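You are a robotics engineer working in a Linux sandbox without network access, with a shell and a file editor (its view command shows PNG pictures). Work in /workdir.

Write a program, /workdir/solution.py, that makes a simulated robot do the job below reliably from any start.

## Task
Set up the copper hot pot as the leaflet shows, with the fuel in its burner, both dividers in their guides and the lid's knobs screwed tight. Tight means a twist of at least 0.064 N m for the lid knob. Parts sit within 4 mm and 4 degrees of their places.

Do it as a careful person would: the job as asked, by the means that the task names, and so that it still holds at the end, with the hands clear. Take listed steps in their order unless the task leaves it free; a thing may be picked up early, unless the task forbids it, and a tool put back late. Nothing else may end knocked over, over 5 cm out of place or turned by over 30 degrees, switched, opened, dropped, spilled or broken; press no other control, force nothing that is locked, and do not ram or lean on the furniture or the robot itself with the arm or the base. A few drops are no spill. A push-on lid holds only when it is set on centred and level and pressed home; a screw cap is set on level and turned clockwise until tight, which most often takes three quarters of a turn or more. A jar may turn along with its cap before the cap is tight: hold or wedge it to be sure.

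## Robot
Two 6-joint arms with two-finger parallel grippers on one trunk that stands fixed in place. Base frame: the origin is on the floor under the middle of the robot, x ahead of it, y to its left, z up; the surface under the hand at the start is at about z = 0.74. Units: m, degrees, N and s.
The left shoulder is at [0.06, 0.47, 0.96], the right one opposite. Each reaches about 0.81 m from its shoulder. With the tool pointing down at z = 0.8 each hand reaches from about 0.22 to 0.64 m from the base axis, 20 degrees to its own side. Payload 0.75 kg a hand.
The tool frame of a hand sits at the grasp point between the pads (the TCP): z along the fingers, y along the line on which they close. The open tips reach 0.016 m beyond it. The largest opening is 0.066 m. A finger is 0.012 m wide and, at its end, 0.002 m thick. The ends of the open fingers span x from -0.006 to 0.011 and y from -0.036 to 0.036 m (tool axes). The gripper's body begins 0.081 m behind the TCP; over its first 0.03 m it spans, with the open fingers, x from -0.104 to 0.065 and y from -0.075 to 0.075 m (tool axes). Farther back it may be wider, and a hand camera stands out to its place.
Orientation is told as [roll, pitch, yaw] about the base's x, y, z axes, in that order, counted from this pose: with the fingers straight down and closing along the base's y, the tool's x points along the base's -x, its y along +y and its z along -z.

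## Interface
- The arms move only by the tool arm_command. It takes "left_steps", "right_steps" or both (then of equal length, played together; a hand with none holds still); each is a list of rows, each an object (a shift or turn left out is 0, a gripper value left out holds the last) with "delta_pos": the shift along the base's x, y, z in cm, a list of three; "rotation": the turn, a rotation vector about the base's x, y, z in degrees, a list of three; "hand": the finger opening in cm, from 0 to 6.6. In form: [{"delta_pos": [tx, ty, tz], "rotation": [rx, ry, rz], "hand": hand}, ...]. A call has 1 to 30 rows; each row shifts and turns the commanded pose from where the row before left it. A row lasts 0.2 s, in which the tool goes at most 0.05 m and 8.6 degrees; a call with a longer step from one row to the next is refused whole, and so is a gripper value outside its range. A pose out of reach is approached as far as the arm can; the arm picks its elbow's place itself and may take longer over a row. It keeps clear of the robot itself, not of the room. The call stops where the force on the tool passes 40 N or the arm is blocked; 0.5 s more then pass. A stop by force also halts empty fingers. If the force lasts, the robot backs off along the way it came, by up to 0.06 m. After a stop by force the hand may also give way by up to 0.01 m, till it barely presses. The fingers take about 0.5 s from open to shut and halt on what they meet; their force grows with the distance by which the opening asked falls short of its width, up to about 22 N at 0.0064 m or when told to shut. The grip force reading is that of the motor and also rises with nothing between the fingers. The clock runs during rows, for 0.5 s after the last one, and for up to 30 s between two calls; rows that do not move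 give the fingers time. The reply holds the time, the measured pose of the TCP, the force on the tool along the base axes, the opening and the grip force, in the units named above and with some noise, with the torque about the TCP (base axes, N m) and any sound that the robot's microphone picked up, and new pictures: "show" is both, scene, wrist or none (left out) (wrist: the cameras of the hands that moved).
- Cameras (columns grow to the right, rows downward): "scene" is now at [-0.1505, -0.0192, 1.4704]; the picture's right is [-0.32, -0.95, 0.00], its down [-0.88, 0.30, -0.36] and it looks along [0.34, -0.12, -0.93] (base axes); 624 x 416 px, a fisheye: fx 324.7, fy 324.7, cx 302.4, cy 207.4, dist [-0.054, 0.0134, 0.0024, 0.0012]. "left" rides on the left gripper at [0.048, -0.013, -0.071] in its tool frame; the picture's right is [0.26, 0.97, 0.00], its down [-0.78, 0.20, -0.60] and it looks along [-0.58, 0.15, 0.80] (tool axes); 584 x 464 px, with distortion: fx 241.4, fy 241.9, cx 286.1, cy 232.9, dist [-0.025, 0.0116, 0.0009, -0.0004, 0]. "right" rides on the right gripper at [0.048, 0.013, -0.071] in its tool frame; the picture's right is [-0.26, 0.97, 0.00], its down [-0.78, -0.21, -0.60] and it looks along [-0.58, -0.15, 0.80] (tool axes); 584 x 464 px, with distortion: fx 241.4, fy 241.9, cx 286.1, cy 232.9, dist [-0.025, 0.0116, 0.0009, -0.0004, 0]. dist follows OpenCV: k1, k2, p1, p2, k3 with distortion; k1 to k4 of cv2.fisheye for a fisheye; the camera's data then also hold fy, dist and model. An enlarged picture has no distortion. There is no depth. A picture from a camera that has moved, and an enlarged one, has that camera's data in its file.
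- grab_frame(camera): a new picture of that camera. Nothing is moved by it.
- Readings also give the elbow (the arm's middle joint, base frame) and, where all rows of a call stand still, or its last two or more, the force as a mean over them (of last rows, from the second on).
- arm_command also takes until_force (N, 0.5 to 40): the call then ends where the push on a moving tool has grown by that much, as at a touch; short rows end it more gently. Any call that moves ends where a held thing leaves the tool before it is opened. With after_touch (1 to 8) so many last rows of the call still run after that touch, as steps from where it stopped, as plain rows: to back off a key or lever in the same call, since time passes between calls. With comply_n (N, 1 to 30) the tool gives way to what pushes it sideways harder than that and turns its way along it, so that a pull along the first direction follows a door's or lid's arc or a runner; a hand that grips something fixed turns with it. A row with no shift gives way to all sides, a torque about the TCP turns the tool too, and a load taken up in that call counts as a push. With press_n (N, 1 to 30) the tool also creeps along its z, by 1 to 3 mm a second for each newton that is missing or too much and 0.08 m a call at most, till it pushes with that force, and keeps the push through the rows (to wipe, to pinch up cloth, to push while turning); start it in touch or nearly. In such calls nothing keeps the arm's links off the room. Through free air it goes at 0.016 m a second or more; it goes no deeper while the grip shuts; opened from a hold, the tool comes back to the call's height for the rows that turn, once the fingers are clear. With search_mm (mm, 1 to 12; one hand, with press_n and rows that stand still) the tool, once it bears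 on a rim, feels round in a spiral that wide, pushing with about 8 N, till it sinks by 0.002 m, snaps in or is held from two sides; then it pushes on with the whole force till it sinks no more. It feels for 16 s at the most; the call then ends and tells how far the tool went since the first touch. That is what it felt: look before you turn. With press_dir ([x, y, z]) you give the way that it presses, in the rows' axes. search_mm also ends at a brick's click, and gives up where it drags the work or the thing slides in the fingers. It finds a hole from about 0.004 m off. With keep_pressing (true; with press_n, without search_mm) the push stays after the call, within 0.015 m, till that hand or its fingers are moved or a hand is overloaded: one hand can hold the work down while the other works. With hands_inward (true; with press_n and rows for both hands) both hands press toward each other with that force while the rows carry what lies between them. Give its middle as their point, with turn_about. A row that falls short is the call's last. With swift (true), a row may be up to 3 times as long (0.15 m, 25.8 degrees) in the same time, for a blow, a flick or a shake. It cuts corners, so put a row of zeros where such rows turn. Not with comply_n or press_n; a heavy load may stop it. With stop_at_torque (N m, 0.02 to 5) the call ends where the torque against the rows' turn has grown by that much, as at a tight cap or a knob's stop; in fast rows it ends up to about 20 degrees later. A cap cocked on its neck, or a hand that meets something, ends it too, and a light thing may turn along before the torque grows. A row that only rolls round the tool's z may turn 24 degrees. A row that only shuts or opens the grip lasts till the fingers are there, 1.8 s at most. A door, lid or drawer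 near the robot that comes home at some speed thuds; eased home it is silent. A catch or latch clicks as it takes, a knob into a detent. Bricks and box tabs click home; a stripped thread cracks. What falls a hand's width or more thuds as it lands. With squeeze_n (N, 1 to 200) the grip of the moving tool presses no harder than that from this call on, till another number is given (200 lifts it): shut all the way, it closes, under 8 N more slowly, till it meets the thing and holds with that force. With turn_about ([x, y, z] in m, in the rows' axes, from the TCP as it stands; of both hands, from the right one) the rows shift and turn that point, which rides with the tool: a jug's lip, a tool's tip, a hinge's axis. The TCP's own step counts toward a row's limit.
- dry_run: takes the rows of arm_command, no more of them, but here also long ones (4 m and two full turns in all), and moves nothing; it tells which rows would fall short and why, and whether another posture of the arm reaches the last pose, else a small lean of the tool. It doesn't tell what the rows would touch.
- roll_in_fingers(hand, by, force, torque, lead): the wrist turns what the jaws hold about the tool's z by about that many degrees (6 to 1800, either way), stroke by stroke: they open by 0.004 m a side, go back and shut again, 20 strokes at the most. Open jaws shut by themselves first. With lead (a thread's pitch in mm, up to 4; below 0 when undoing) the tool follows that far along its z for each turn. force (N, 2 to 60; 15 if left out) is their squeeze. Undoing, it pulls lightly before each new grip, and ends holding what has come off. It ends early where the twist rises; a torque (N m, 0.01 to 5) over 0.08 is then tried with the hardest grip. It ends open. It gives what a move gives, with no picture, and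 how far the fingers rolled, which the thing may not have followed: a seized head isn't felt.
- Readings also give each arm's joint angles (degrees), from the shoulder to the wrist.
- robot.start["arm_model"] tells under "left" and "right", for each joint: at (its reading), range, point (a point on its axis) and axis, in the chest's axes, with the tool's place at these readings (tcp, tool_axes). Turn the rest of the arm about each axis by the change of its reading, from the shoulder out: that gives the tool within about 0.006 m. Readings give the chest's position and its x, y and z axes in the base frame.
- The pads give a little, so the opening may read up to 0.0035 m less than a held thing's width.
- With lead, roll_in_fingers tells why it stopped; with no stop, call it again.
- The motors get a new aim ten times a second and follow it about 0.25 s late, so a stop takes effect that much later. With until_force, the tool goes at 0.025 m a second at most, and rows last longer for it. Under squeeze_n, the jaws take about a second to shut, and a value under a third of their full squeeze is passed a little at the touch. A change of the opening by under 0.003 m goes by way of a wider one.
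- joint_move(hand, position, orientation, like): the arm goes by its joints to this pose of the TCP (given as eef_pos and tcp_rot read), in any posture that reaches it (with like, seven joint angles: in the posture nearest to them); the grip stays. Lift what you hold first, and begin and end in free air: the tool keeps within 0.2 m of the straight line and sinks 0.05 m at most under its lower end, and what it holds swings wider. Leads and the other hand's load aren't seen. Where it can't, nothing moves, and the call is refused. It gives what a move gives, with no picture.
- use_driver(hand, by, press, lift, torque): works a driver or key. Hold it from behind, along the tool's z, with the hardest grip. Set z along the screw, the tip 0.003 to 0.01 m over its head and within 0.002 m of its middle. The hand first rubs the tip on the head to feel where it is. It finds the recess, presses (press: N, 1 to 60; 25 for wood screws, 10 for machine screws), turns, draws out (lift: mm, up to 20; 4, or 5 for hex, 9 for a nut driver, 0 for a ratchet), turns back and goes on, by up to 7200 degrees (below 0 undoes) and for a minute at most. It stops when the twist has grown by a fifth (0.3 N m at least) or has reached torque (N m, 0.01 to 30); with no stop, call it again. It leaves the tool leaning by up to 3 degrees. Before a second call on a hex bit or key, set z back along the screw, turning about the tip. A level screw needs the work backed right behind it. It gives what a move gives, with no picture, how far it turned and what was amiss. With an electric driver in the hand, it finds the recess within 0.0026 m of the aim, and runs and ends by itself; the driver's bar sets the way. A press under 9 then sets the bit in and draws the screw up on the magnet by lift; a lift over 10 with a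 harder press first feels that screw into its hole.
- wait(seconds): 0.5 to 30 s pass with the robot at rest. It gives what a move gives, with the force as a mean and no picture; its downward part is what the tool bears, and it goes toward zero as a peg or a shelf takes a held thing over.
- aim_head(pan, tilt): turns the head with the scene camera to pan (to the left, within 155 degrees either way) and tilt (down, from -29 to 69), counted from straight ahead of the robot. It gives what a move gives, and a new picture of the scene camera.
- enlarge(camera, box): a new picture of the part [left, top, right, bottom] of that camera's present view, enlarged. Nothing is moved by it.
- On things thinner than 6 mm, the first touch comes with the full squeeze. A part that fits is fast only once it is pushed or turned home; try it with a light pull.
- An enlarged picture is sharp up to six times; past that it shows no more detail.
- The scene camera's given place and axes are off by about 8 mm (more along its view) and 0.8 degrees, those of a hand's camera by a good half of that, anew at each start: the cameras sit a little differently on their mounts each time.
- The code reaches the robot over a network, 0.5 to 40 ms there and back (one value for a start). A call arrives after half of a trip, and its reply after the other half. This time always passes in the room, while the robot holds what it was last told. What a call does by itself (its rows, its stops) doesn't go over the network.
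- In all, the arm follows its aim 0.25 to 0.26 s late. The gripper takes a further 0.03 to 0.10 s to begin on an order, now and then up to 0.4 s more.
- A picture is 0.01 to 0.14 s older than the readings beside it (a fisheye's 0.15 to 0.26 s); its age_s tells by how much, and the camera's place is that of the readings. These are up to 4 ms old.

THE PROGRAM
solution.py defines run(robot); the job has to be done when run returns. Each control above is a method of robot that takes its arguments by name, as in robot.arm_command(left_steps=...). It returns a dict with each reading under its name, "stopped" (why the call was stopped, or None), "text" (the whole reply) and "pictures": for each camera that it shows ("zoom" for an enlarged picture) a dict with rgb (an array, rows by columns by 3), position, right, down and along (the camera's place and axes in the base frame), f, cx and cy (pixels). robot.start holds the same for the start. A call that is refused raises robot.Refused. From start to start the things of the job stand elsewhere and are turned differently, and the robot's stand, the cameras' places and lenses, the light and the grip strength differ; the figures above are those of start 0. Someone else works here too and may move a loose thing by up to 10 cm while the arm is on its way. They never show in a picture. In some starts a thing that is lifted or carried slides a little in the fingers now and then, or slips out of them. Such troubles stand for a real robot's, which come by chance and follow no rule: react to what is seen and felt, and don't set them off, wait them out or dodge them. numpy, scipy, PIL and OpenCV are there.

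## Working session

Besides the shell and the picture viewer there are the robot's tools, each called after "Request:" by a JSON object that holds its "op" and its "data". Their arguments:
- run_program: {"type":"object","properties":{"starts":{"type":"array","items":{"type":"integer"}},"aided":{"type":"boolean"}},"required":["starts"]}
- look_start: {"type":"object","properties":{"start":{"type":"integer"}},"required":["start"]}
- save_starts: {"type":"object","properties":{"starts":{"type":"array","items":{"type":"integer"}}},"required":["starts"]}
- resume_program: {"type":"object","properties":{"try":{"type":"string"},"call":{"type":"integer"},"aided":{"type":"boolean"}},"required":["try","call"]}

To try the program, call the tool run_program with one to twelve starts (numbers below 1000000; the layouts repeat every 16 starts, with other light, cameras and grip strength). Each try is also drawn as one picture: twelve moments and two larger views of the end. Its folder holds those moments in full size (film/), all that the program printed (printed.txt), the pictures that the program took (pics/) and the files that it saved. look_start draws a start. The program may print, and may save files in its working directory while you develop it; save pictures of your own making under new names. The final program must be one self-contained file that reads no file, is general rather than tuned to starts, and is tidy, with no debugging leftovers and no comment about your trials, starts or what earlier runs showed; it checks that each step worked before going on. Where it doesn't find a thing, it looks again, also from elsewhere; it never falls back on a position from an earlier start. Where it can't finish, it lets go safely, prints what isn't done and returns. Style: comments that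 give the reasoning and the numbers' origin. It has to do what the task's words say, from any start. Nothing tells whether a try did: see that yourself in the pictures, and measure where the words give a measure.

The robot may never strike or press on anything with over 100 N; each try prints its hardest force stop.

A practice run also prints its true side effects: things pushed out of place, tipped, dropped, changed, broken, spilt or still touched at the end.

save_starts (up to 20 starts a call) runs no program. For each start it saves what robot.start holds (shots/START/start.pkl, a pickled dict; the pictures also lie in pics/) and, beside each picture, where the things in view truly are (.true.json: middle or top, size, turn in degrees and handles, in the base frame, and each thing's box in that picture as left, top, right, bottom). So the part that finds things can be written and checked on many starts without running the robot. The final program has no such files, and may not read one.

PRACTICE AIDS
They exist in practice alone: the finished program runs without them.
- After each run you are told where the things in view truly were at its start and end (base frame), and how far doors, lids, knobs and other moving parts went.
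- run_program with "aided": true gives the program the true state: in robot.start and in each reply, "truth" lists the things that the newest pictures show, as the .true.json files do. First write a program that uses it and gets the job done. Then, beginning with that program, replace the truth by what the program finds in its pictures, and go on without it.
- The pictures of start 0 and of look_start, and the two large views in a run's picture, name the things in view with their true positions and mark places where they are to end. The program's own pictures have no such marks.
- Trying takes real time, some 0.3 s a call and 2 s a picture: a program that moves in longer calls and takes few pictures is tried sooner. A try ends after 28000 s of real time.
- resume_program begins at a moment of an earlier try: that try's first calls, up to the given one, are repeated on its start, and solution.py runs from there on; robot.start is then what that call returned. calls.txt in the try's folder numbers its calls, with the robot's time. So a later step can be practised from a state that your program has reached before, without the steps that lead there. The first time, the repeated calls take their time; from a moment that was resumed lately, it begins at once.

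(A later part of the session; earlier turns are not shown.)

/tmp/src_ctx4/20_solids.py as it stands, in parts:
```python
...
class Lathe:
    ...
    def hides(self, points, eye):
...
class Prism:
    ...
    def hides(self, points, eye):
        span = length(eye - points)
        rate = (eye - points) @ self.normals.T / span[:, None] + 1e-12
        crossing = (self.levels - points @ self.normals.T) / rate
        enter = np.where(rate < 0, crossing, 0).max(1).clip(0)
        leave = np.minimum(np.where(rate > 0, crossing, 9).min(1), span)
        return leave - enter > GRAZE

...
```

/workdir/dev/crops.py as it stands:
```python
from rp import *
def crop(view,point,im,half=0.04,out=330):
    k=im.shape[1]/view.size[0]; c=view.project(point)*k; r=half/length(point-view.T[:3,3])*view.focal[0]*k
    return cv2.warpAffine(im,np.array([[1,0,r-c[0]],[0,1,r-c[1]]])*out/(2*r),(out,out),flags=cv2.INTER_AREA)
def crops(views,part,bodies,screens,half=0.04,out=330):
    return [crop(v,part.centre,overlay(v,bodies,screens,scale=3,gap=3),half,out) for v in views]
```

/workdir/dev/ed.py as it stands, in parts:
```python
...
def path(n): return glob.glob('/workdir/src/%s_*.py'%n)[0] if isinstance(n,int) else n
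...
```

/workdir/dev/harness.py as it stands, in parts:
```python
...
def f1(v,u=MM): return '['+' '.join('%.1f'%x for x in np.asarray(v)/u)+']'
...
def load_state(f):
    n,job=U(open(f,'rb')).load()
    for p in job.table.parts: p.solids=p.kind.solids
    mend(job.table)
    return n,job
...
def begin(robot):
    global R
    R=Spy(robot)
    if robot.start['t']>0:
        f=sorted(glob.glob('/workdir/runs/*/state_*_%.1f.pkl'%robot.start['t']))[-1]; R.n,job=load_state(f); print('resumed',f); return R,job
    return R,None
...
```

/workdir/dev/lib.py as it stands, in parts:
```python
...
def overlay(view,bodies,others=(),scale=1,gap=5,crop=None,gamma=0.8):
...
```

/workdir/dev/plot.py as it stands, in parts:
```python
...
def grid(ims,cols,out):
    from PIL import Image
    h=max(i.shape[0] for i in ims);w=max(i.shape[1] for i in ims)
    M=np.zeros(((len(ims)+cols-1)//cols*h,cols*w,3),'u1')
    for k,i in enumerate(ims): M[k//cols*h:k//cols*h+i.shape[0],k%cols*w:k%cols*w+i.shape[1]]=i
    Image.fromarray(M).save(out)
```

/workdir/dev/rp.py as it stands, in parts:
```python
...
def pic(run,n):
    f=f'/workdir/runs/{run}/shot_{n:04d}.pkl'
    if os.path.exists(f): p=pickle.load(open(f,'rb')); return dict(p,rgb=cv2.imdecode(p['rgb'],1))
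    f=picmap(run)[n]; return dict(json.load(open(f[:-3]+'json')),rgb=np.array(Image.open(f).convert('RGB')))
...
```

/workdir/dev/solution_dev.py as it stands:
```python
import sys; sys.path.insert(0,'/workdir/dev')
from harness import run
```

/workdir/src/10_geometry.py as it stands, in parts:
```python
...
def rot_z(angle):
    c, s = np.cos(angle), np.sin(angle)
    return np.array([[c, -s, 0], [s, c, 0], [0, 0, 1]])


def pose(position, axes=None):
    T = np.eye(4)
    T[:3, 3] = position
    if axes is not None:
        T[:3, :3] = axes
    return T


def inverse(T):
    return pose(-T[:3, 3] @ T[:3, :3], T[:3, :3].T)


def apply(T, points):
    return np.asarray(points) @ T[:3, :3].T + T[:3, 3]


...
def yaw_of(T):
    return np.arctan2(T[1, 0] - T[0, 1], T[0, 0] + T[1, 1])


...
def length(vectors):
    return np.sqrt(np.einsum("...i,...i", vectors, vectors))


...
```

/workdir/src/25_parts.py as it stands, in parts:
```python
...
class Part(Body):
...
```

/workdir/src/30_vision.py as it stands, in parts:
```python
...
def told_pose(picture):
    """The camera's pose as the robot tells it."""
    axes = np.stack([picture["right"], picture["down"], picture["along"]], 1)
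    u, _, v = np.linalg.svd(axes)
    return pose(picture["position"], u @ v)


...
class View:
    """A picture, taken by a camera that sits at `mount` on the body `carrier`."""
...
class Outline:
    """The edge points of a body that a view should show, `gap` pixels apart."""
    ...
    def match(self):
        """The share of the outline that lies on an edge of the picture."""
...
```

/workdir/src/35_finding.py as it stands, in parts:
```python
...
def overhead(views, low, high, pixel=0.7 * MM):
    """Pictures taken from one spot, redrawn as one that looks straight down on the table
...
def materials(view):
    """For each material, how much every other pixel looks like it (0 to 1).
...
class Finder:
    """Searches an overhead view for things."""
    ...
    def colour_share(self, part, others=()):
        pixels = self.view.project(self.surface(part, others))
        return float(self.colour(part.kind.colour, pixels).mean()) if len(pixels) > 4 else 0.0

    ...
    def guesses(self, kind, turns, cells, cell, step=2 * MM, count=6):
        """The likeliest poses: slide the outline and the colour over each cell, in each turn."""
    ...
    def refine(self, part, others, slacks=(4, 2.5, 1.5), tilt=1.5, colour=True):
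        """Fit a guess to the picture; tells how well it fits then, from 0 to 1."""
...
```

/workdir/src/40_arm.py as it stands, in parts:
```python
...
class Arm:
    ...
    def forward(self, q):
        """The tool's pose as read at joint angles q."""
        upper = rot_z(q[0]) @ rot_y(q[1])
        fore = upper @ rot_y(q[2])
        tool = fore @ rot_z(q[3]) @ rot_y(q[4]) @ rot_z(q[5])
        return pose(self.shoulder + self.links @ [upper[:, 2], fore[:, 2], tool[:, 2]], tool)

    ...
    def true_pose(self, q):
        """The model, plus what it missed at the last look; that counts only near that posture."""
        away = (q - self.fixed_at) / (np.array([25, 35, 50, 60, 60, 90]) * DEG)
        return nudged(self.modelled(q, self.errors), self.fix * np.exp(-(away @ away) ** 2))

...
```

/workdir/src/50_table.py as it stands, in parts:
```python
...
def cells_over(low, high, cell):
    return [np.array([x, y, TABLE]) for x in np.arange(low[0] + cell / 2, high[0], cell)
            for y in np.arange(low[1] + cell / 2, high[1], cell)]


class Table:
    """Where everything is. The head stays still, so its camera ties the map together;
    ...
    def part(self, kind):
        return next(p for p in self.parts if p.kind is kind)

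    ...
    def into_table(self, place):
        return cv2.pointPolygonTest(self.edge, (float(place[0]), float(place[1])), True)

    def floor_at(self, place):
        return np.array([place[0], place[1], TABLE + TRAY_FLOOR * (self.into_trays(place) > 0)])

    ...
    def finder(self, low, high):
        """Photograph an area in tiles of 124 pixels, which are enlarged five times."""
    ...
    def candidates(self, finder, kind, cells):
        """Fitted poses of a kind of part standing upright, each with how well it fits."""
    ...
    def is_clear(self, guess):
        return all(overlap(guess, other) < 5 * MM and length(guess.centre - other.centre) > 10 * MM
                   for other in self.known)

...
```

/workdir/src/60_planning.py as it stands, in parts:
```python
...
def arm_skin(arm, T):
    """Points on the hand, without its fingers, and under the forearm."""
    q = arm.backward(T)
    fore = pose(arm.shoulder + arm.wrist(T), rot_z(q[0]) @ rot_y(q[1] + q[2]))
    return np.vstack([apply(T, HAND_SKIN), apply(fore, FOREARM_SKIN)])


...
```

View /tmp/g.png

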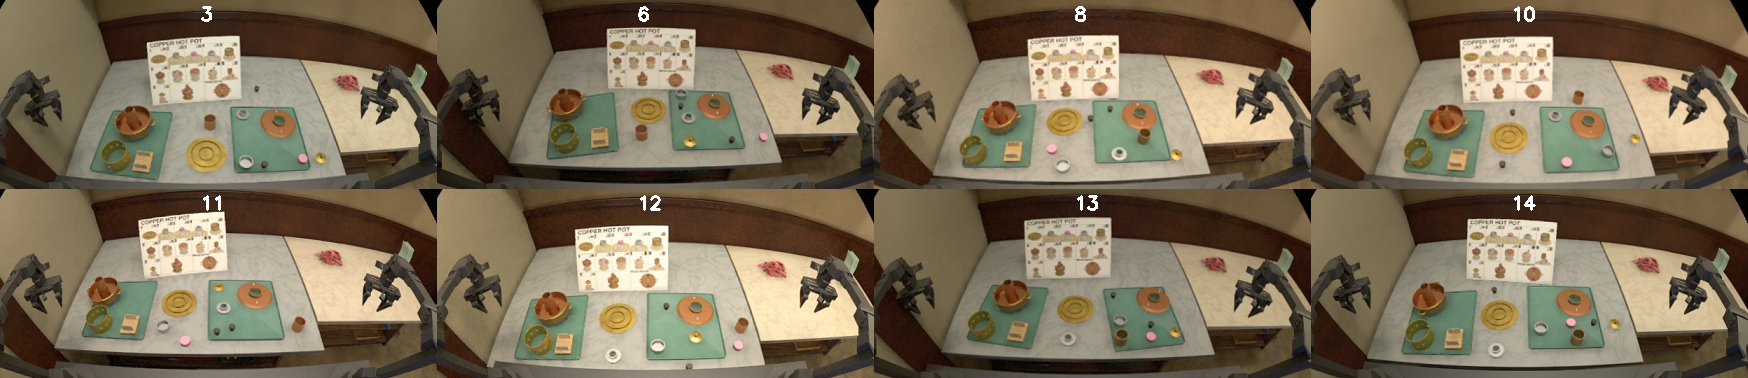

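```bash
cd /workdir; cat > /tmp/c.py <<'E'
import sys; sys.path.insert(0,'/workdir/dev')
from rp import *
for d in sorted(glob.glob('/workdir/runs/02[14]_*')):
    run=d.split('/')[-1]
    n,job=load_state(sorted(glob.glob(d+'/state_*'))[0]); T=job.table
    def edge(x,s): return s*max(y for y in np.arange(0,.8,.002) if T.into_table([x,s*y])>0)
    a=T.arms[0]; sk=arm_skin(a,a.true_pose(a.rest))
    print(run,int(run[9:])%16,'left %.3f %.3f right %.3f near %.3f'%(edge(.35,1),edge(.6,1),edge(.35,-1),.35-T.into_table([.35,.05])),'hand maxy %.3f'%sk[:,1].max(),'trays',[(f1(t.at[:2]),round(yaw_of(t.T)/DEG)) for t in T.trays],'pot',f1(T.part(POT).at[:2]),'stand',f1(T.part(STAND).at[:2]))
E
python /tmp/c.py; cat src/35_finding.py
```

```text
021_start0 0 left 0.632 0.632 right -0.562 near 0.229 hand maxy 0.659 trays [('[428.0 -238.4]', 0), ('[426.8 292.5]', -1)] pot [504.2 289.5] stand [327.9 382.4]
021_start2 2 left 0.682 0.682 right -0.514 near 0.233 hand maxy 0.659 trays [('[417.3 -190.9]', 0), ('[390.8 350.8]', 0)] pot [474.1 419.8] stand [308.8 413.8]
021_start5 5 left 0.686 0.690 right -0.508 near 0.237 hand maxy 0.667 trays [('[476.1 -184.7]', 1), ('[445.5 404.9]', -4)] pot [523.9 399.5] stand [347.9 491.9]
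024_start33 1 left 0.670 0.670 right -0.526 near 0.237 hand maxy 0.650 trays [('[460.8 -190.1]', 3), ('[456.3 377.5]', 0)] pot [534.6 376.5] stand [366.2 440.5]
024_start34 2 left 0.686 0.686 right -0.510 near 0.230 hand maxy 0.663 trays [('[427.8 -187.0]', 1), ('[393.3 353.7]', 0)] pot [477.8 423.4] stand [312.3 415.9]
024_start35 3 left 0.622 0.622 right -0.572 near 0.230 hand maxy 0.652 trays [('[428.9 -248.0]', 0), ('[407.6 331.2]', -5)] pot [484.4 323.6] stand [315.9 367.9]
024_start36 4 left 0.670 0.668 right -0.526 near 0.235 hand maxy 0.649 trays [('[467.3 -201.8]', 0), ('[473.9 349.0]', -1)] pot [552.7 346.4] stand [385.5 414.0]
024_start37 5 left 0.688 0.690 right -0.504 near 0.231 hand maxy 0.670 trays [('[465.9 -180.5]', 1), ('[440.3 406.7]', -4)] pot [518.0 400.0] stand [343.1 494.5]
024_start38 6 left 0.614 0.614 right -0.580 near 0.282 hand maxy 0.645 trays [('[523.0 -257.0]', 0), ('[490.6 285.9]', 8)] pot [584.7 371.1] stand [393.2 335.7]
024_start39 7 left 0.680 0.680 right -0.516 near 0.257 hand maxy 0.662 trays [('[478.2 -191.2]', 0), ('[485.7 366.9]', 0)] pot [563.8 365.2] stand [395.8 430.3]
024_start40 8 left 0.674 0.674 right -0.522 near 0.241 hand maxy 0.656 trays [('[479.7 -196.8]', 0), ('[455.2 369.2]', 2)] pot [533.5 370.0] stand [353.5 460.6]
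024_start41 9 left 0.682 0.682 right -0.512 near 0.231 hand maxy 0.661 trays [('[467.3 -192.3]', 1), ('[453.2 401.5]', -2)] pot [531.1 397.8] stand [350.6 441.5]
024_start42 10 left 0.634 0.636 right -0.562 near 0.230 hand maxy 0.661 trays [('[425.9 -237.2]', 1), ('[408.0 323.9]', -2)] pot [485.1 319.6] stand [320.9 412.4]
024_start43 11 left 0.718 0.718 right -0.478 near 0.282 hand maxy 0.643 trays [('[500.1 -152.3]', 0), ('[503.6 412.1]', -2)] pot [582.2 508.9] stand [416.4 479.3]
024_start44 12 left 0.736 0.736 right -0.458 near 0.215 hand maxy 0.664 trays [('[423.0 -136.7]', 0), ('[409.4 435.5]', 3)] pot [486.9 439.9] stand [317.9 461.8]


# ---------------------------------------------------------------- finding things

def overhead(views, low, high, pixel=0.7 * MM):
    """Pictures taken from one spot, redrawn as one that looks straight down on the table
    between the corners `low` and `high`. In it a thing's size does not depend on its place."""
    eye = views[0].T[:3, 3]
    rows, columns = ((np.array(high) - low) / pixel).astype(int)
    step = 8    # the mapping is smooth, so it is worked out on a coarse grid
    v, u = (np.mgrid[:rows // step + 2, :columns // step + 2] - 0.5) * step
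    ground = np.dstack([high[0] - v * pixel, high[1] - u * pixel, np.full(u.shape, TABLE)])
    rgb, inset = np.uint8(0), np.float32(0)
    for view in views:
        pixels = cv2.resize(view.project(ground).astype(np.float32), None, fx=step, fy=step)
        pixels = pixels[step:-step, step:-step]
        inside = np.minimum(pixels, (view.size - 1).astype(np.float32) - pixels)
        inside = np.minimum(inside[..., 0], inside[..., 1])
        drawn = cv2.remap(view.picture["rgb"], pixels, None, cv2.INTER_LINEAR)
        rgb, inset = np.where((inside > inset)[..., None], drawn, rgb), np.maximum(inside, inset)
    picture = {"rgb": rgb, "f": (eye[2] - TABLE) / pixel,
               "cx": (high[1] - eye[1]) / pixel, "cy": (high[0] - eye[0]) / pixel}
    T = pose(eye, np.array([[0, -1, 0], [-1, 0, 0], [0, 0, -1]]))
    return View(picture, views[0].carrier, inverse(views[0].carrier.T) @ T)


def materials(view):
    """For each material, how much every other pixel looks like it (0 to 1).

    Colours are taken as log ratios against the grey table, which cancels the light's cast;
    the figures are the medians measured on the parts.
    """
    red, green, blue = np.log(view.image[::2, ::2] + 4).transpose(2, 0, 1)
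    warm, yellow, light = red - green, green - blue, np.maximum(red, green)
    grey = (np.abs(warm - 0.08) < 0.2) & (np.abs(yellow - 0.15) < 0.25) & (light > np.median(light) - 0.4)
    warm, yellow, light = (c - np.median(c[grey] if grey.any() else c) for c in (warm, yellow, light))

    def within(value, low, high, fade=0.06):
        return np.clip(np.minimum(value - low, high - value) / fade + 0.5, 0, 1)

    return {"green": within(warm, -0.9, -0.22) * within(yellow, -0.1, 0.32),
            "brass": within(warm, -0.25, 0.42) * within(yellow, 0.6, 3),
            "copper": within(warm, 0.12, 2) * within(yellow - warm, -0.6, 0.45) * within(yellow, 0.27, 2),
            "wood": within(warm, 0.12, 0.38) * within(yellow, 0.25, 0.58),
            "pink": within(warm, 0.15, 2) * within(yellow, -2, -0.05),
            "steel": within(warm, -0.45, 0.15) * within(yellow + 0.3 * warm, -0.12, 0.12) * within(light, -0.8, 3),
            "black": within(light, -9, -0.5, 0.2) * within(yellow, -0.15, 0.35),
            "paper": within(warm, -0.1, 0.15) * within(yellow, -0.1, 0.2) * within(light, 0.2, 3, 0.2),
            "marble": within(warm, -0.08, 0.08) * within(yellow, -0.09, 0.09) * within(light, -0.75, 3)}


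def resting(kind, axes, place):
    """The pose of a part with these axes whose middle is over `place` and that rests on its height."""
    T = pose(place - axes @ kind.middle, axes)
    T[2, 3] = place[2] - (kind.skin @ axes[2]).min()
    return T


def stances(kind):
    """The axes in which a part may have come to lie, some 7 mm apart at its rim.
    The wide ones only lean; they do not turn over."""
    step = min(7 * MM / kind.radius, 18 * DEG)
    most = 36 * DEG if kind.radius > 0.05 else 76 * DEG if kind is DIVIDER else np.pi
    firsts = [np.eye(3)]
    if kind is DIVIDER:    # flat on its face, turned any way
        firsts = [turn[:3, :3] @ rot([90 * DEG, 0, 0]) for turn in TURNS]
    return [rot_z(way) @ rot_y(tilt) @ rot_z(-way) @ first
            for tilt in np.linspace(0, most, 2 * round(most / step / 2) + 1)
            for way in np.linspace(0, 2 * np.pi, int(2 * np.pi * np.sin(tilt) / step) + 1, endpoint=False)
            for first in firsts]


def overlap(a, b):
    """How deep one part's pose reaches into the other's; they are taken as filled up."""
    if length(a.centre - b.centre) > a.span + b.span:
        return 0.0
    depths = []
    for one, other in ((a, b), (b, a)):
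        points = apply(inverse(other.T) @ one.T, np.vstack([one.kind.skin, one.middle]))
        radius = other.kind.solids[0].profile[:, 0].max() if isinstance(other.solids[0], Lathe) else 0
        depths.append(np.minimum(radius - length(points[:, :2]),
                                 other.kind.height / 2 - np.abs(points[:, 2] - other.kind.height / 2)).max())
    return max(depths)


class Finder:
    """Searches an overhead view for things."""

    def __init__(self, view):
        self.view, self.materials = view, materials(view)
        self.pixel = (view.T[2, 3] - TABLE) / view.focal[0]

    def colour(self, name, pixels):
        return sample(self.materials[name], pixels / 2)

    def ground(self, pixels):
        """The points of the table top that these pixels show."""
        eye = self.view.T[:3, 3]
        rays = np.c_[(pixels - self.view.centre) / self.view.focal, np.ones(len(pixels))] @ self.view.T[:3, :3].T
        return eye + rays * (TABLE - eye[2]) / rays[:, 2:]

    def overlook(self, bodies, others):
        """Wipe out the edges that these bodies explain."""
        mask = np.zeros(self.view.grooves.shape[:2], np.uint8)
        for outline in outlines_of([(self.view, body) for body in bodies], others, gap=4):
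            ends = outline.pixels[:, None] + [[-2], [2]] * outline.along[:, None]
            cv2.polylines(mask, np.round(ends).astype(np.int32), False, 1, 2)
        self.view.grooves[mask > 0] = 0
        self.view.blurs = {}

    def surface(self, part, others=(), count=60):
        points = apply(part.T, part.kind.skin[::len(part.kind.skin) // (3 * count) + 1])
        for body in [part] + [b for b in others if b is not part]:
            points = points[~body.hides(points, self.view.T[:3, 3])]
        return points

    def colour_share(self, part, others=()):
        pixels = self.view.project(self.surface(part, others))
        return float(self.colour(part.kind.colour, pixels).mean()) if len(pixels) > 4 else 0.0

    def slid(self, points, shifts):
        pixels = self.view.project(points + np.vstack([np.zeros(3), MM * np.eye(3)[:2]])[:, None])
        return pixels[0] + np.tensordot(shifts[:, :2] / MM, pixels[1:] - pixels[0], 1)

    def guesses(self, kind, turns, cells, cell, step=2 * MM, count=6):
        """The likeliest poses: slide the outline and the colour over each cell, in each turn."""
        grooves = self.view.blurred(round(0.4 * step / self.pixel, 1))
        line = np.arange(-cell / 2, cell / 2, step)
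        shifts = np.array([(x, y, 0) for x in line for y in line])
        found = []
        for place in cells:
            under = place + kind.skin[::len(kind.skin) // 12] * [1, 1, 0.5]
            if self.colour(kind.colour, self.slid(under, shifts[::7])).mean(1).max() < 0.2:
                continue
            for axes in turns:
                part = Part(kind, resting(kind, axes, place))
                gap = max(3, 0.15 * kind.radius / self.pixel)
                outline = Outline(self.view, part, gap=gap, border=-cell / self.pixel)
                if len(outline) < 8:
                    continue
                edges = sample(grooves, self.slid(apply(part.T, outline.points), shifts))
                score = (edges.reshape(len(shifts), -1) @ outline.grooves.ravel() / len(outline)
                         * self.colour(kind.colour, self.slid(self.surface(part, count=25), shifts)).mean(1))
                found.append((score.max(), shifted(part.T, shifts[score.argmax()])))
        found.sort(key=lambda entry: -entry[0])
        return [Part(kind, T) for _, T in found[:count]]

    def turn_to_fit(self, part):
        """Find the turn of the pot by its handles and guides, or of the lid by its studs."""
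        shell = Body(part.T, part.solids[:1], part.middle, part.span)

        def score(T):
            outline = Outline(self.view, Body(T, part.solids[1:]), [shell], gap=2)
            if not len(outline):
                return 0.0
            plain = self.colour("copper", outline.pixels)
            return outline.agreement(outline.pixels) @ (1.3 - plain)

        part.T = max((part.T @ pose(0, rot_z(a)) for a in np.arange(0, np.pi, DEG)), key=score)

    def refine(self, part, others, slacks=(4, 2.5, 1.5), tilt=1.5, colour=True):
        """Fit a guess to the picture; tells how well it fits then, from 0 to 1."""
        pairs = [(self.view, part)]
        fit_poses(pairs, [Belief(part, spread((8, 8, tilt), (tilt, tilt, 5)))], others, slacks)
        outline = Outline(self.view, part, others, gap=3)
        seen = len(outline) / max(len(Outline(self.view, part, gap=3, border=-999)), 1)
        share = self.colour_share(part, others) if colour else 1
        return outline.match() * min(1, share / 0.6) * min(1, 0.4 + 1.5 * seen)
```

```bash
cd /workdir; cat >> dev/crops.py <<'E'
def tiles_finder(run,T,first,last):
    tl=[pic(run,n) for n in range(first,last+1) if os.path.exists(f'/workdir/runs/{run}/shot_{n:04d}.pkl')]
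    return Finder(overhead([View(t,T.head,inverse(told_pose(T.wide_view.picture))@told_pose(t)) for t in tl],*AREA))
E
cat > /tmp/c.py <<'E'
import sys; sys.path.insert(0,'/workdir/dev')
from crops import *
ims=[]
for run,kind in (('024_start38',FUEL),('024_start33',CUP)):
    k=[int(l.split()[0]) for l in open(f'/workdir/runs/{run}/log.txt') if 'SEARCH' in l][0]
    n,job=load_state(glob.glob(f'/workdir/runs/{run}/state_{k:04d}*')[0]); T=job.table
    F=tiles_finder(run,T,k+1,k+12); last=T.part(kind).at
    cells=sorted(cells_over(*AREA,CELL),key=lambda c:length(c-last))[:14]
    print([f1(g.at) for g in F.guesses(kind,[np.eye(3)],[T.floor_at(c) for c in cells],CELL,count=8)])
    c=T.candidates(F,kind,cells)
    for m,g in c: print('%.2f'%m,f1(g.at),'%.2f %.2f'%(Outline(F.view,g,T.screens).match(),F.colour_share(g,T.screens)),T.is_clear(g))
    g=max(c,key=lambda c:c[0])[1]
    ims+=crops([F.view],g,[],T.screens,.05)+crops([F.view],g,[g],T.screens,.05)
grid(ims,4,'/tmp/g.png')
E
python /tmp/c.py; grep -v "look\|settle" runs/024_start33/log.txt | cut -c1-150 | head -12
```

```text
['[404.0 -514.0 740.0]', '[410.0 -522.0 740.0]', '[378.0 -542.0 740.0]', '[376.0 -492.0 740.0]']
0.00 [404.0 -514.0 740.0] 0.00 0.00 True
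0.00 [410.0 -522.0 740.0] 0.00 0.00 True
0.00 [380.3 -547.6 740.3] 0.13 0.00 True
0.02 [374.2 -490.1 739.5] 0.06 0.18 True
['[482.0 270.0 745.0]', '[460.0 256.0 745.0]', '[428.0 184.0 740.0]', '[508.0 192.0 740.0]', '[412.0 236.0 745.0]', '[484.0 188.0 740.0]', '[504.0 282.0 745.0]', '[424.0 310.0 745.0]']
0.71 [482.6 272.2 744.2] 0.72 0.88 True
0.34 [459.2 259.1 745.6] 0.34 0.89 True
0.14 [427.1 187.2 739.9] 0.13 1.00 True
0.19 [506.5 192.2 740.3] 0.18 1.00 True
0.14 [414.5 236.8 745.1] 0.14 0.91 True
0.14 [484.8 188.4 740.1] 0.13 1.00 True
0.30 [504.6 283.7 744.8] 0.30 0.78 False
0.10 [425.3 310.7 745.2] 0.12 0.97 True
36 STEP base t=91 real=339 cpu=48
36   take left cup [300.1 65.9 740.1] -113/0
47    grip 0.0 -> 49.2
49   lower cup on - 0 [450.0 270.0 745.0]
58    grip 64.0 -> 64.4
62   check cup at[452.6 269.1 745.0] tilt0.0 lost=0 seated=0 rel[-30.5 188.7 -1.0] ([0.453, 0.281, 0.759], 0)
63 STEP base t=147 real=415 cpu=59
63   take left base [482.9 80.4 739.7] -82/0
74    grip 0.0 -> 4.4
78    grip 16.5 -> 16.3
82   check base at[409.7 74.1 740.0] tilt0.0 lost=0 seated=0 ([0.411, 0.087, 0.747], 0)
83 STEP base t=182 real=454 cpu=64
```

View /tmp/g.png

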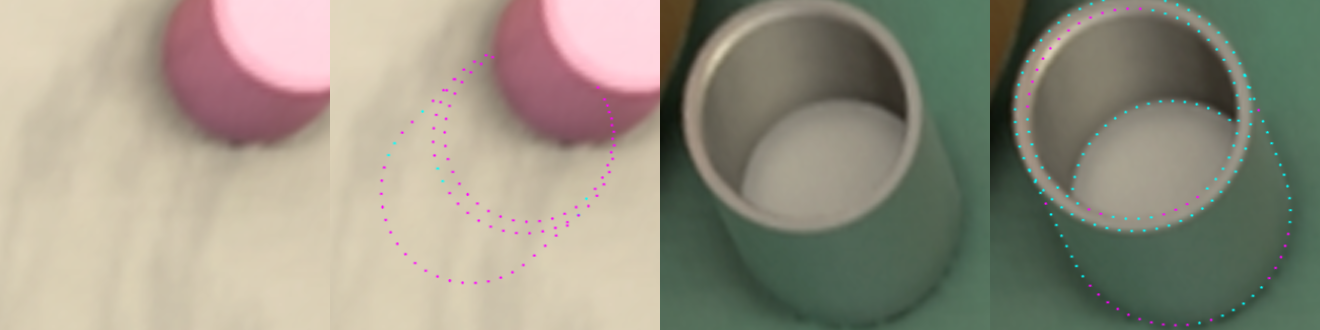

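```bash
cd /workdir; sed -n 76,162p src/20_solids.py; cat > /tmp/c.py <<'E'
import sys; sys.path.insert(0,'/workdir/dev')
from crops import *
n,job=load_state(glob.glob(f'/workdir/runs/024_start38/state_0036*')[0]); T=job.table
g=Part(FUEL,pose([.404,-.514,.74]))
for b in T.screens: print(getattr(getattr(b,'kind',None),'name','hand'),f1(b.at),b.hides(apply(g.T,FUEL.skin),T.head.at).mean())
E
python /tmp/c.py | grep -v " 0.0$";  grep -v "look\|settle" runs/024_start33/log.txt | cut -c1-150 | grep -A5 SEARCH
```

```text
                             for a, b in zip(corners, corners[1:])])
        return np.vstack([self.circle(r, z, int(2 * np.pi * r / spacing) + 1)[0] for r, z in section])


class Prism:
    """A convex solid between two polygons with as many corners each. `shows` names the edges
    to look for in pictures: those of the "first" or "second" polygon, or of the "sides"."""

    def __init__(self, first, second, shows=""):
        self.first, self.second = a, b = np.array(first) * MM, np.array(second) * MM
        lines = {"first": zip(a, np.roll(a, 1, 0)), "second": zip(b, np.roll(b, 1, 0)), "sides": zip(a, b)}
        self.lines = [line for name in shows.split() for line in lines[name]]
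        planes = np.unique(ConvexHull(np.vstack([a, b])).equations.round(9), axis=0)
        self.normals, self.levels = planes[:, :3], -planes[:, 3]

    def edges(self, eye, spacing):
        for a, b in self.lines:
            if length(b - a) > spacing:
                yield line_points(a, b, spacing)

    def hides(self, points, eye):
        span = length(eye - points)
        rate = (eye - points) @ self.normals.T / span[:, None] + 1e-12
        crossing = (self.levels - points @ self.normals.T) / rate
        enter = np.where(rate < 0, crossing, 0).max(1).clip(0)
        leave = np.minimum(np.where(rate > 0, crossing, 9).min(1), span)
        return leave - enter > GRAZE

    def skin(self, spacing):
        ends = [np.tile(self.first.mean(0), (len(self.first), 1)), self.first,
                self.second, np.tile(self.second.mean(0), (len(self.first), 1))]
        layers = np.vstack([np.linspace(a, b, int(length(b - a).max() / spacing) + 1, endpoint=False)
                            for a, b in zip(ends, ends[1:])])
        return np.vstack([np.linspace(a, b, int(length(b - a) / spacing) + 1, endpoint=False)
                          for layer in layers for a, b in zip(layer, np.roll(layer, 1, 0))])


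def block(z0, z1, lower, upper=None, shows=""):
    """A prism with a rectangle (x0, x1, y0, y1) at each of two heights."""
    return Prism(*([(x0, y0, z), (x1, y0, z), (x1, y1, z), (x0, y1, z)]
                   for z, (x0, x1, y0, y1) in ((z0, lower), (z1, upper or lower))), shows)


class Rod:
    """A thin round bar; with no radius, a plain line."""

    def __init__(self, a, b, radius=0.0):
        self.a, self.b, self.radius = np.array(a) * MM, np.array(b) * MM, radius * MM

    def edges(self, eye, spacing):
        aside = self.radius * unit(np.cross(self.b - self.a, eye - self.a)) if self.radius else 0
        for side in (-1, 1) if self.radius else (0,):
            yield line_points(self.a + side * aside, self.b + side * aside, spacing)

    def hides(self, points, eye):
        return np.zeros(len(points), bool)

    def skin(self, spacing):
        return np.linspace(self.a, self.b, int(length(self.b - self.a) / spacing) + 2)


class Body:
    """Something with a pose, made of solids."""

    def __init__(self, T, solids=(), middle=(0, 0, 0), span=0.0):
        self.T, self.solids = T, solids
        self.middle, self.span = np.array(middle, float), span    # a ball that holds it all

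    @property
    def at(self):
        return self.T[:3, 3]

    @property
    def centre(self):
        return apply(self.T, self.middle)

    def hides(self, points, eye):
        hidden = np.zeros(len(points), bool)
        ahead = self.centre - eye
        far = length(points - eye)
        along = np.minimum((points - eye) @ ahead / far, far)
        near = length((points - eye) * (along / far)[:, None] - ahead) < self.span
        if near.any():
            back = inverse(self.T)
            points, eye = apply(back, points[near]), apply(back, eye)
            hidden[near] = np.any([solid.hides(points, eye) for solid in self.solids], 0)
        return hidden
leaflet [370.8 -692.8 740.0] 0.99
121 SEARCH cup [459.1 263.6 743.5]
132   whereabouts 14 [('[484.7 273.1 771.6]', 179), ('[472.0 267.4 786.4]', 179)] 10s
135   check cup at[482.2 271.9 774.4] tilt179.4 lost=0 seated=0 rel[200.2 -161.5 27.7] ([0.483, 0.284, 0.759], 0)
136 STEP cup t=259 real=597 cpu=86
136 TROUBLE no hand can get the burner cup to its place
137 RECOVER
```

```bash
cd /workdir; cat > dev/t_survey2.py <<'E'
"""t_survey2.py glob: redo the survey from the saved pictures of runs"""
from crops import *
class Fk:
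    def __init__(s,run): s.run=run; s.ns=sorted(int(f[-8:-4]) for f in glob.glob(f'/workdir/runs/{run}/shot_00[012]*.pkl'))[1:]
    def aim_head(s,**k): pass
    def grab_frame(s,camera): return dict(pictures={camera:pic(s.run,s.ns.pop(0))})
    def enlarge(s,**k): return dict(pictures={'zoom':pic(s.run,s.ns.pop(0))})
def survey(run):
    n,job=load_state(sorted(glob.glob(f'/workdir/runs/{run}/state_*'))[0]); arms=job.arms
    for a in arms: a.hand.T=a.forward(a.rest)
    T=Table(Fk(run),arms); F=T.finder(*AREA); T.finder=lambda *a:F; T.survey(); return T,F
if __name__=='__main__':
  for d in sorted(glob.glob('/workdir/runs/'+sys.argv[1])):
    run=d.split('/')[-1]; T,F=survey(run)
    def m(p): q=Part(p.kind,p.T); return F.refine(q,[s for s in T.screens if s is not p] if p in T.parts else [],(1.5,),colour=p.kind is not DIVIDER)
    print(run[9:],' '.join('%s%d'%(nm(p)[:3],-1 if p.lost else 100*m(p)) for p in T.parts+T.trays+T.furniture[1:]),[(f1(p.at[:2]),round(yaw_of(p.T)/DEG)) for p in T.furniture if p.kind is LEAFLET])
E
(python dev/t_survey2.py '024_*3[3-8]' > /tmp/o1 &  python dev/t_survey2.py '024_*4?' > /tmp/o2; wait); cat /tmp/o1 /tmp/o2
```

```text
33 bas95 cup75 tab66 rin90 sta81 pot73 div71 div62 lid86 kno83 kno76 pip77 cap86 tra86 tra63 lea66 rac88 [('[686.2 87.9]', -5)]
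34 bas95 cup70 tab69 rin91 sta82 pot73 div70 div67 lid86 kno75 kno68 pip81 cap86 tra82 tra70 lea71 rac91 [('[775.2 176.9]', 3)]
35 bas94 cup75 tab71 rin89 sta83 pot68 div67 div64 lid79 kno76 kno47 pip77 cap86 tra81 tra76 lea60 rac83 [('[648.7 -32.7]', 5)]
36 bas95 cup78 tab64 rin91 sta82 pot71 div68 div65 lid83 kno75 kno71 pip59 cap87 tra88 tra63 lea67 rac86 [('[679.9 75.0]', -4)]
37 bas93 cup77 tab73 rin89 sta83 pot71 div71 div62 lid83 kno79 kno79 pip67 cap86 tra87 tra67 lea71 rac90 [('[679.3 71.8]', -5)]
38 bas95 cup64 tab58 rin91 sta84 pot72 div73 div71 lid83 kno79 kno79 pip80 cap88 tra76 tra72 rac81 []
40 bas92 cup74 tab64 rin83 sta78 pot67 div69 div71 lid77 kno77 kno57 pip55 cap83 tra79 tra63 lea67 rac89 [('[677.0 30.8]', 3)]
41 bas94 cup79 tab67 rin90 sta82 pot73 div71 div64 lid83 kno80 kno77 pip79 cap86 tra86 tra77 lea87 rac91 [('[660.6 141.4]', -1)]
42 bas93 cup76 tab63 rin90 sta82 pot69 div69 div68 lid83 kno73 kno68 pip78 cap85 tra87 tra64 lea71 rac90 [('[641.9 62.5]', 2)]
43 bas94 cup67 tab62 rin91 sta80 pot66 div69 div62 lid84 kno80 kno78 pip79 cap88 tra81 tra56 lea75 rac80 [('[727.7 117.8]', 7)]
44 bas93 cup75 tab64 rin89 sta78 pot69 div69 div62 lid82 kno78 kno70 pip79 cap86 tra90 tra77 lea77 rac91 [('[619.9 132.6]', 1)]
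```

```bash
cd /workdir; cat > /tmp/c.py <<'E'
import sys; sys.path.insert(0,'/workdir/dev')
from t_survey2 import *
ims=[]
for run in ('024_start38','024_start35'):
    T,F=survey(run); turns=[rot_z(a*DEG) for a in range(-21,22,3)]
    G=F.guesses(LEAFLET,turns,cells_over(*AREA,.2),.2,5*MM); print([(f1(g.at[:2]),round(F.refine(g,[],(8,4,2),tilt=.1),2)) for g in G])
    ims+=[cv2.resize(overlay(F.view,T.furniture[1:]),None,fx=.25,fy=.25,interpolation=cv2.INTER_AREA),cv2.resize((np.dstack([F.materials[k] for k in('paper','marble','steel')])*255).astype('u1'),None,fx=.5,fy=.5)]
grid(ims,2,'/tmp/g.png')
E
python /tmp/c.py
```

```text
[('[425.0 -655.0]', 0.14), ('[770.0 -695.0]', 0.08), ('[400.0 -695.0]', 0.17), ('[310.0 -665.0]', 0.16), ('[350.0 -700.0]', 0.19), ('[380.0 -690.0]', 0.21)]
[('[645.0 -30.0]', 0.56), ('[640.0 50.0]', 0.53), ('[655.0 -25.0]', 0.33), ('[650.0 55.0]', 0.54), ('[650.0 45.0]', 0.5), ('[635.0 105.0]', 0.41)]
```

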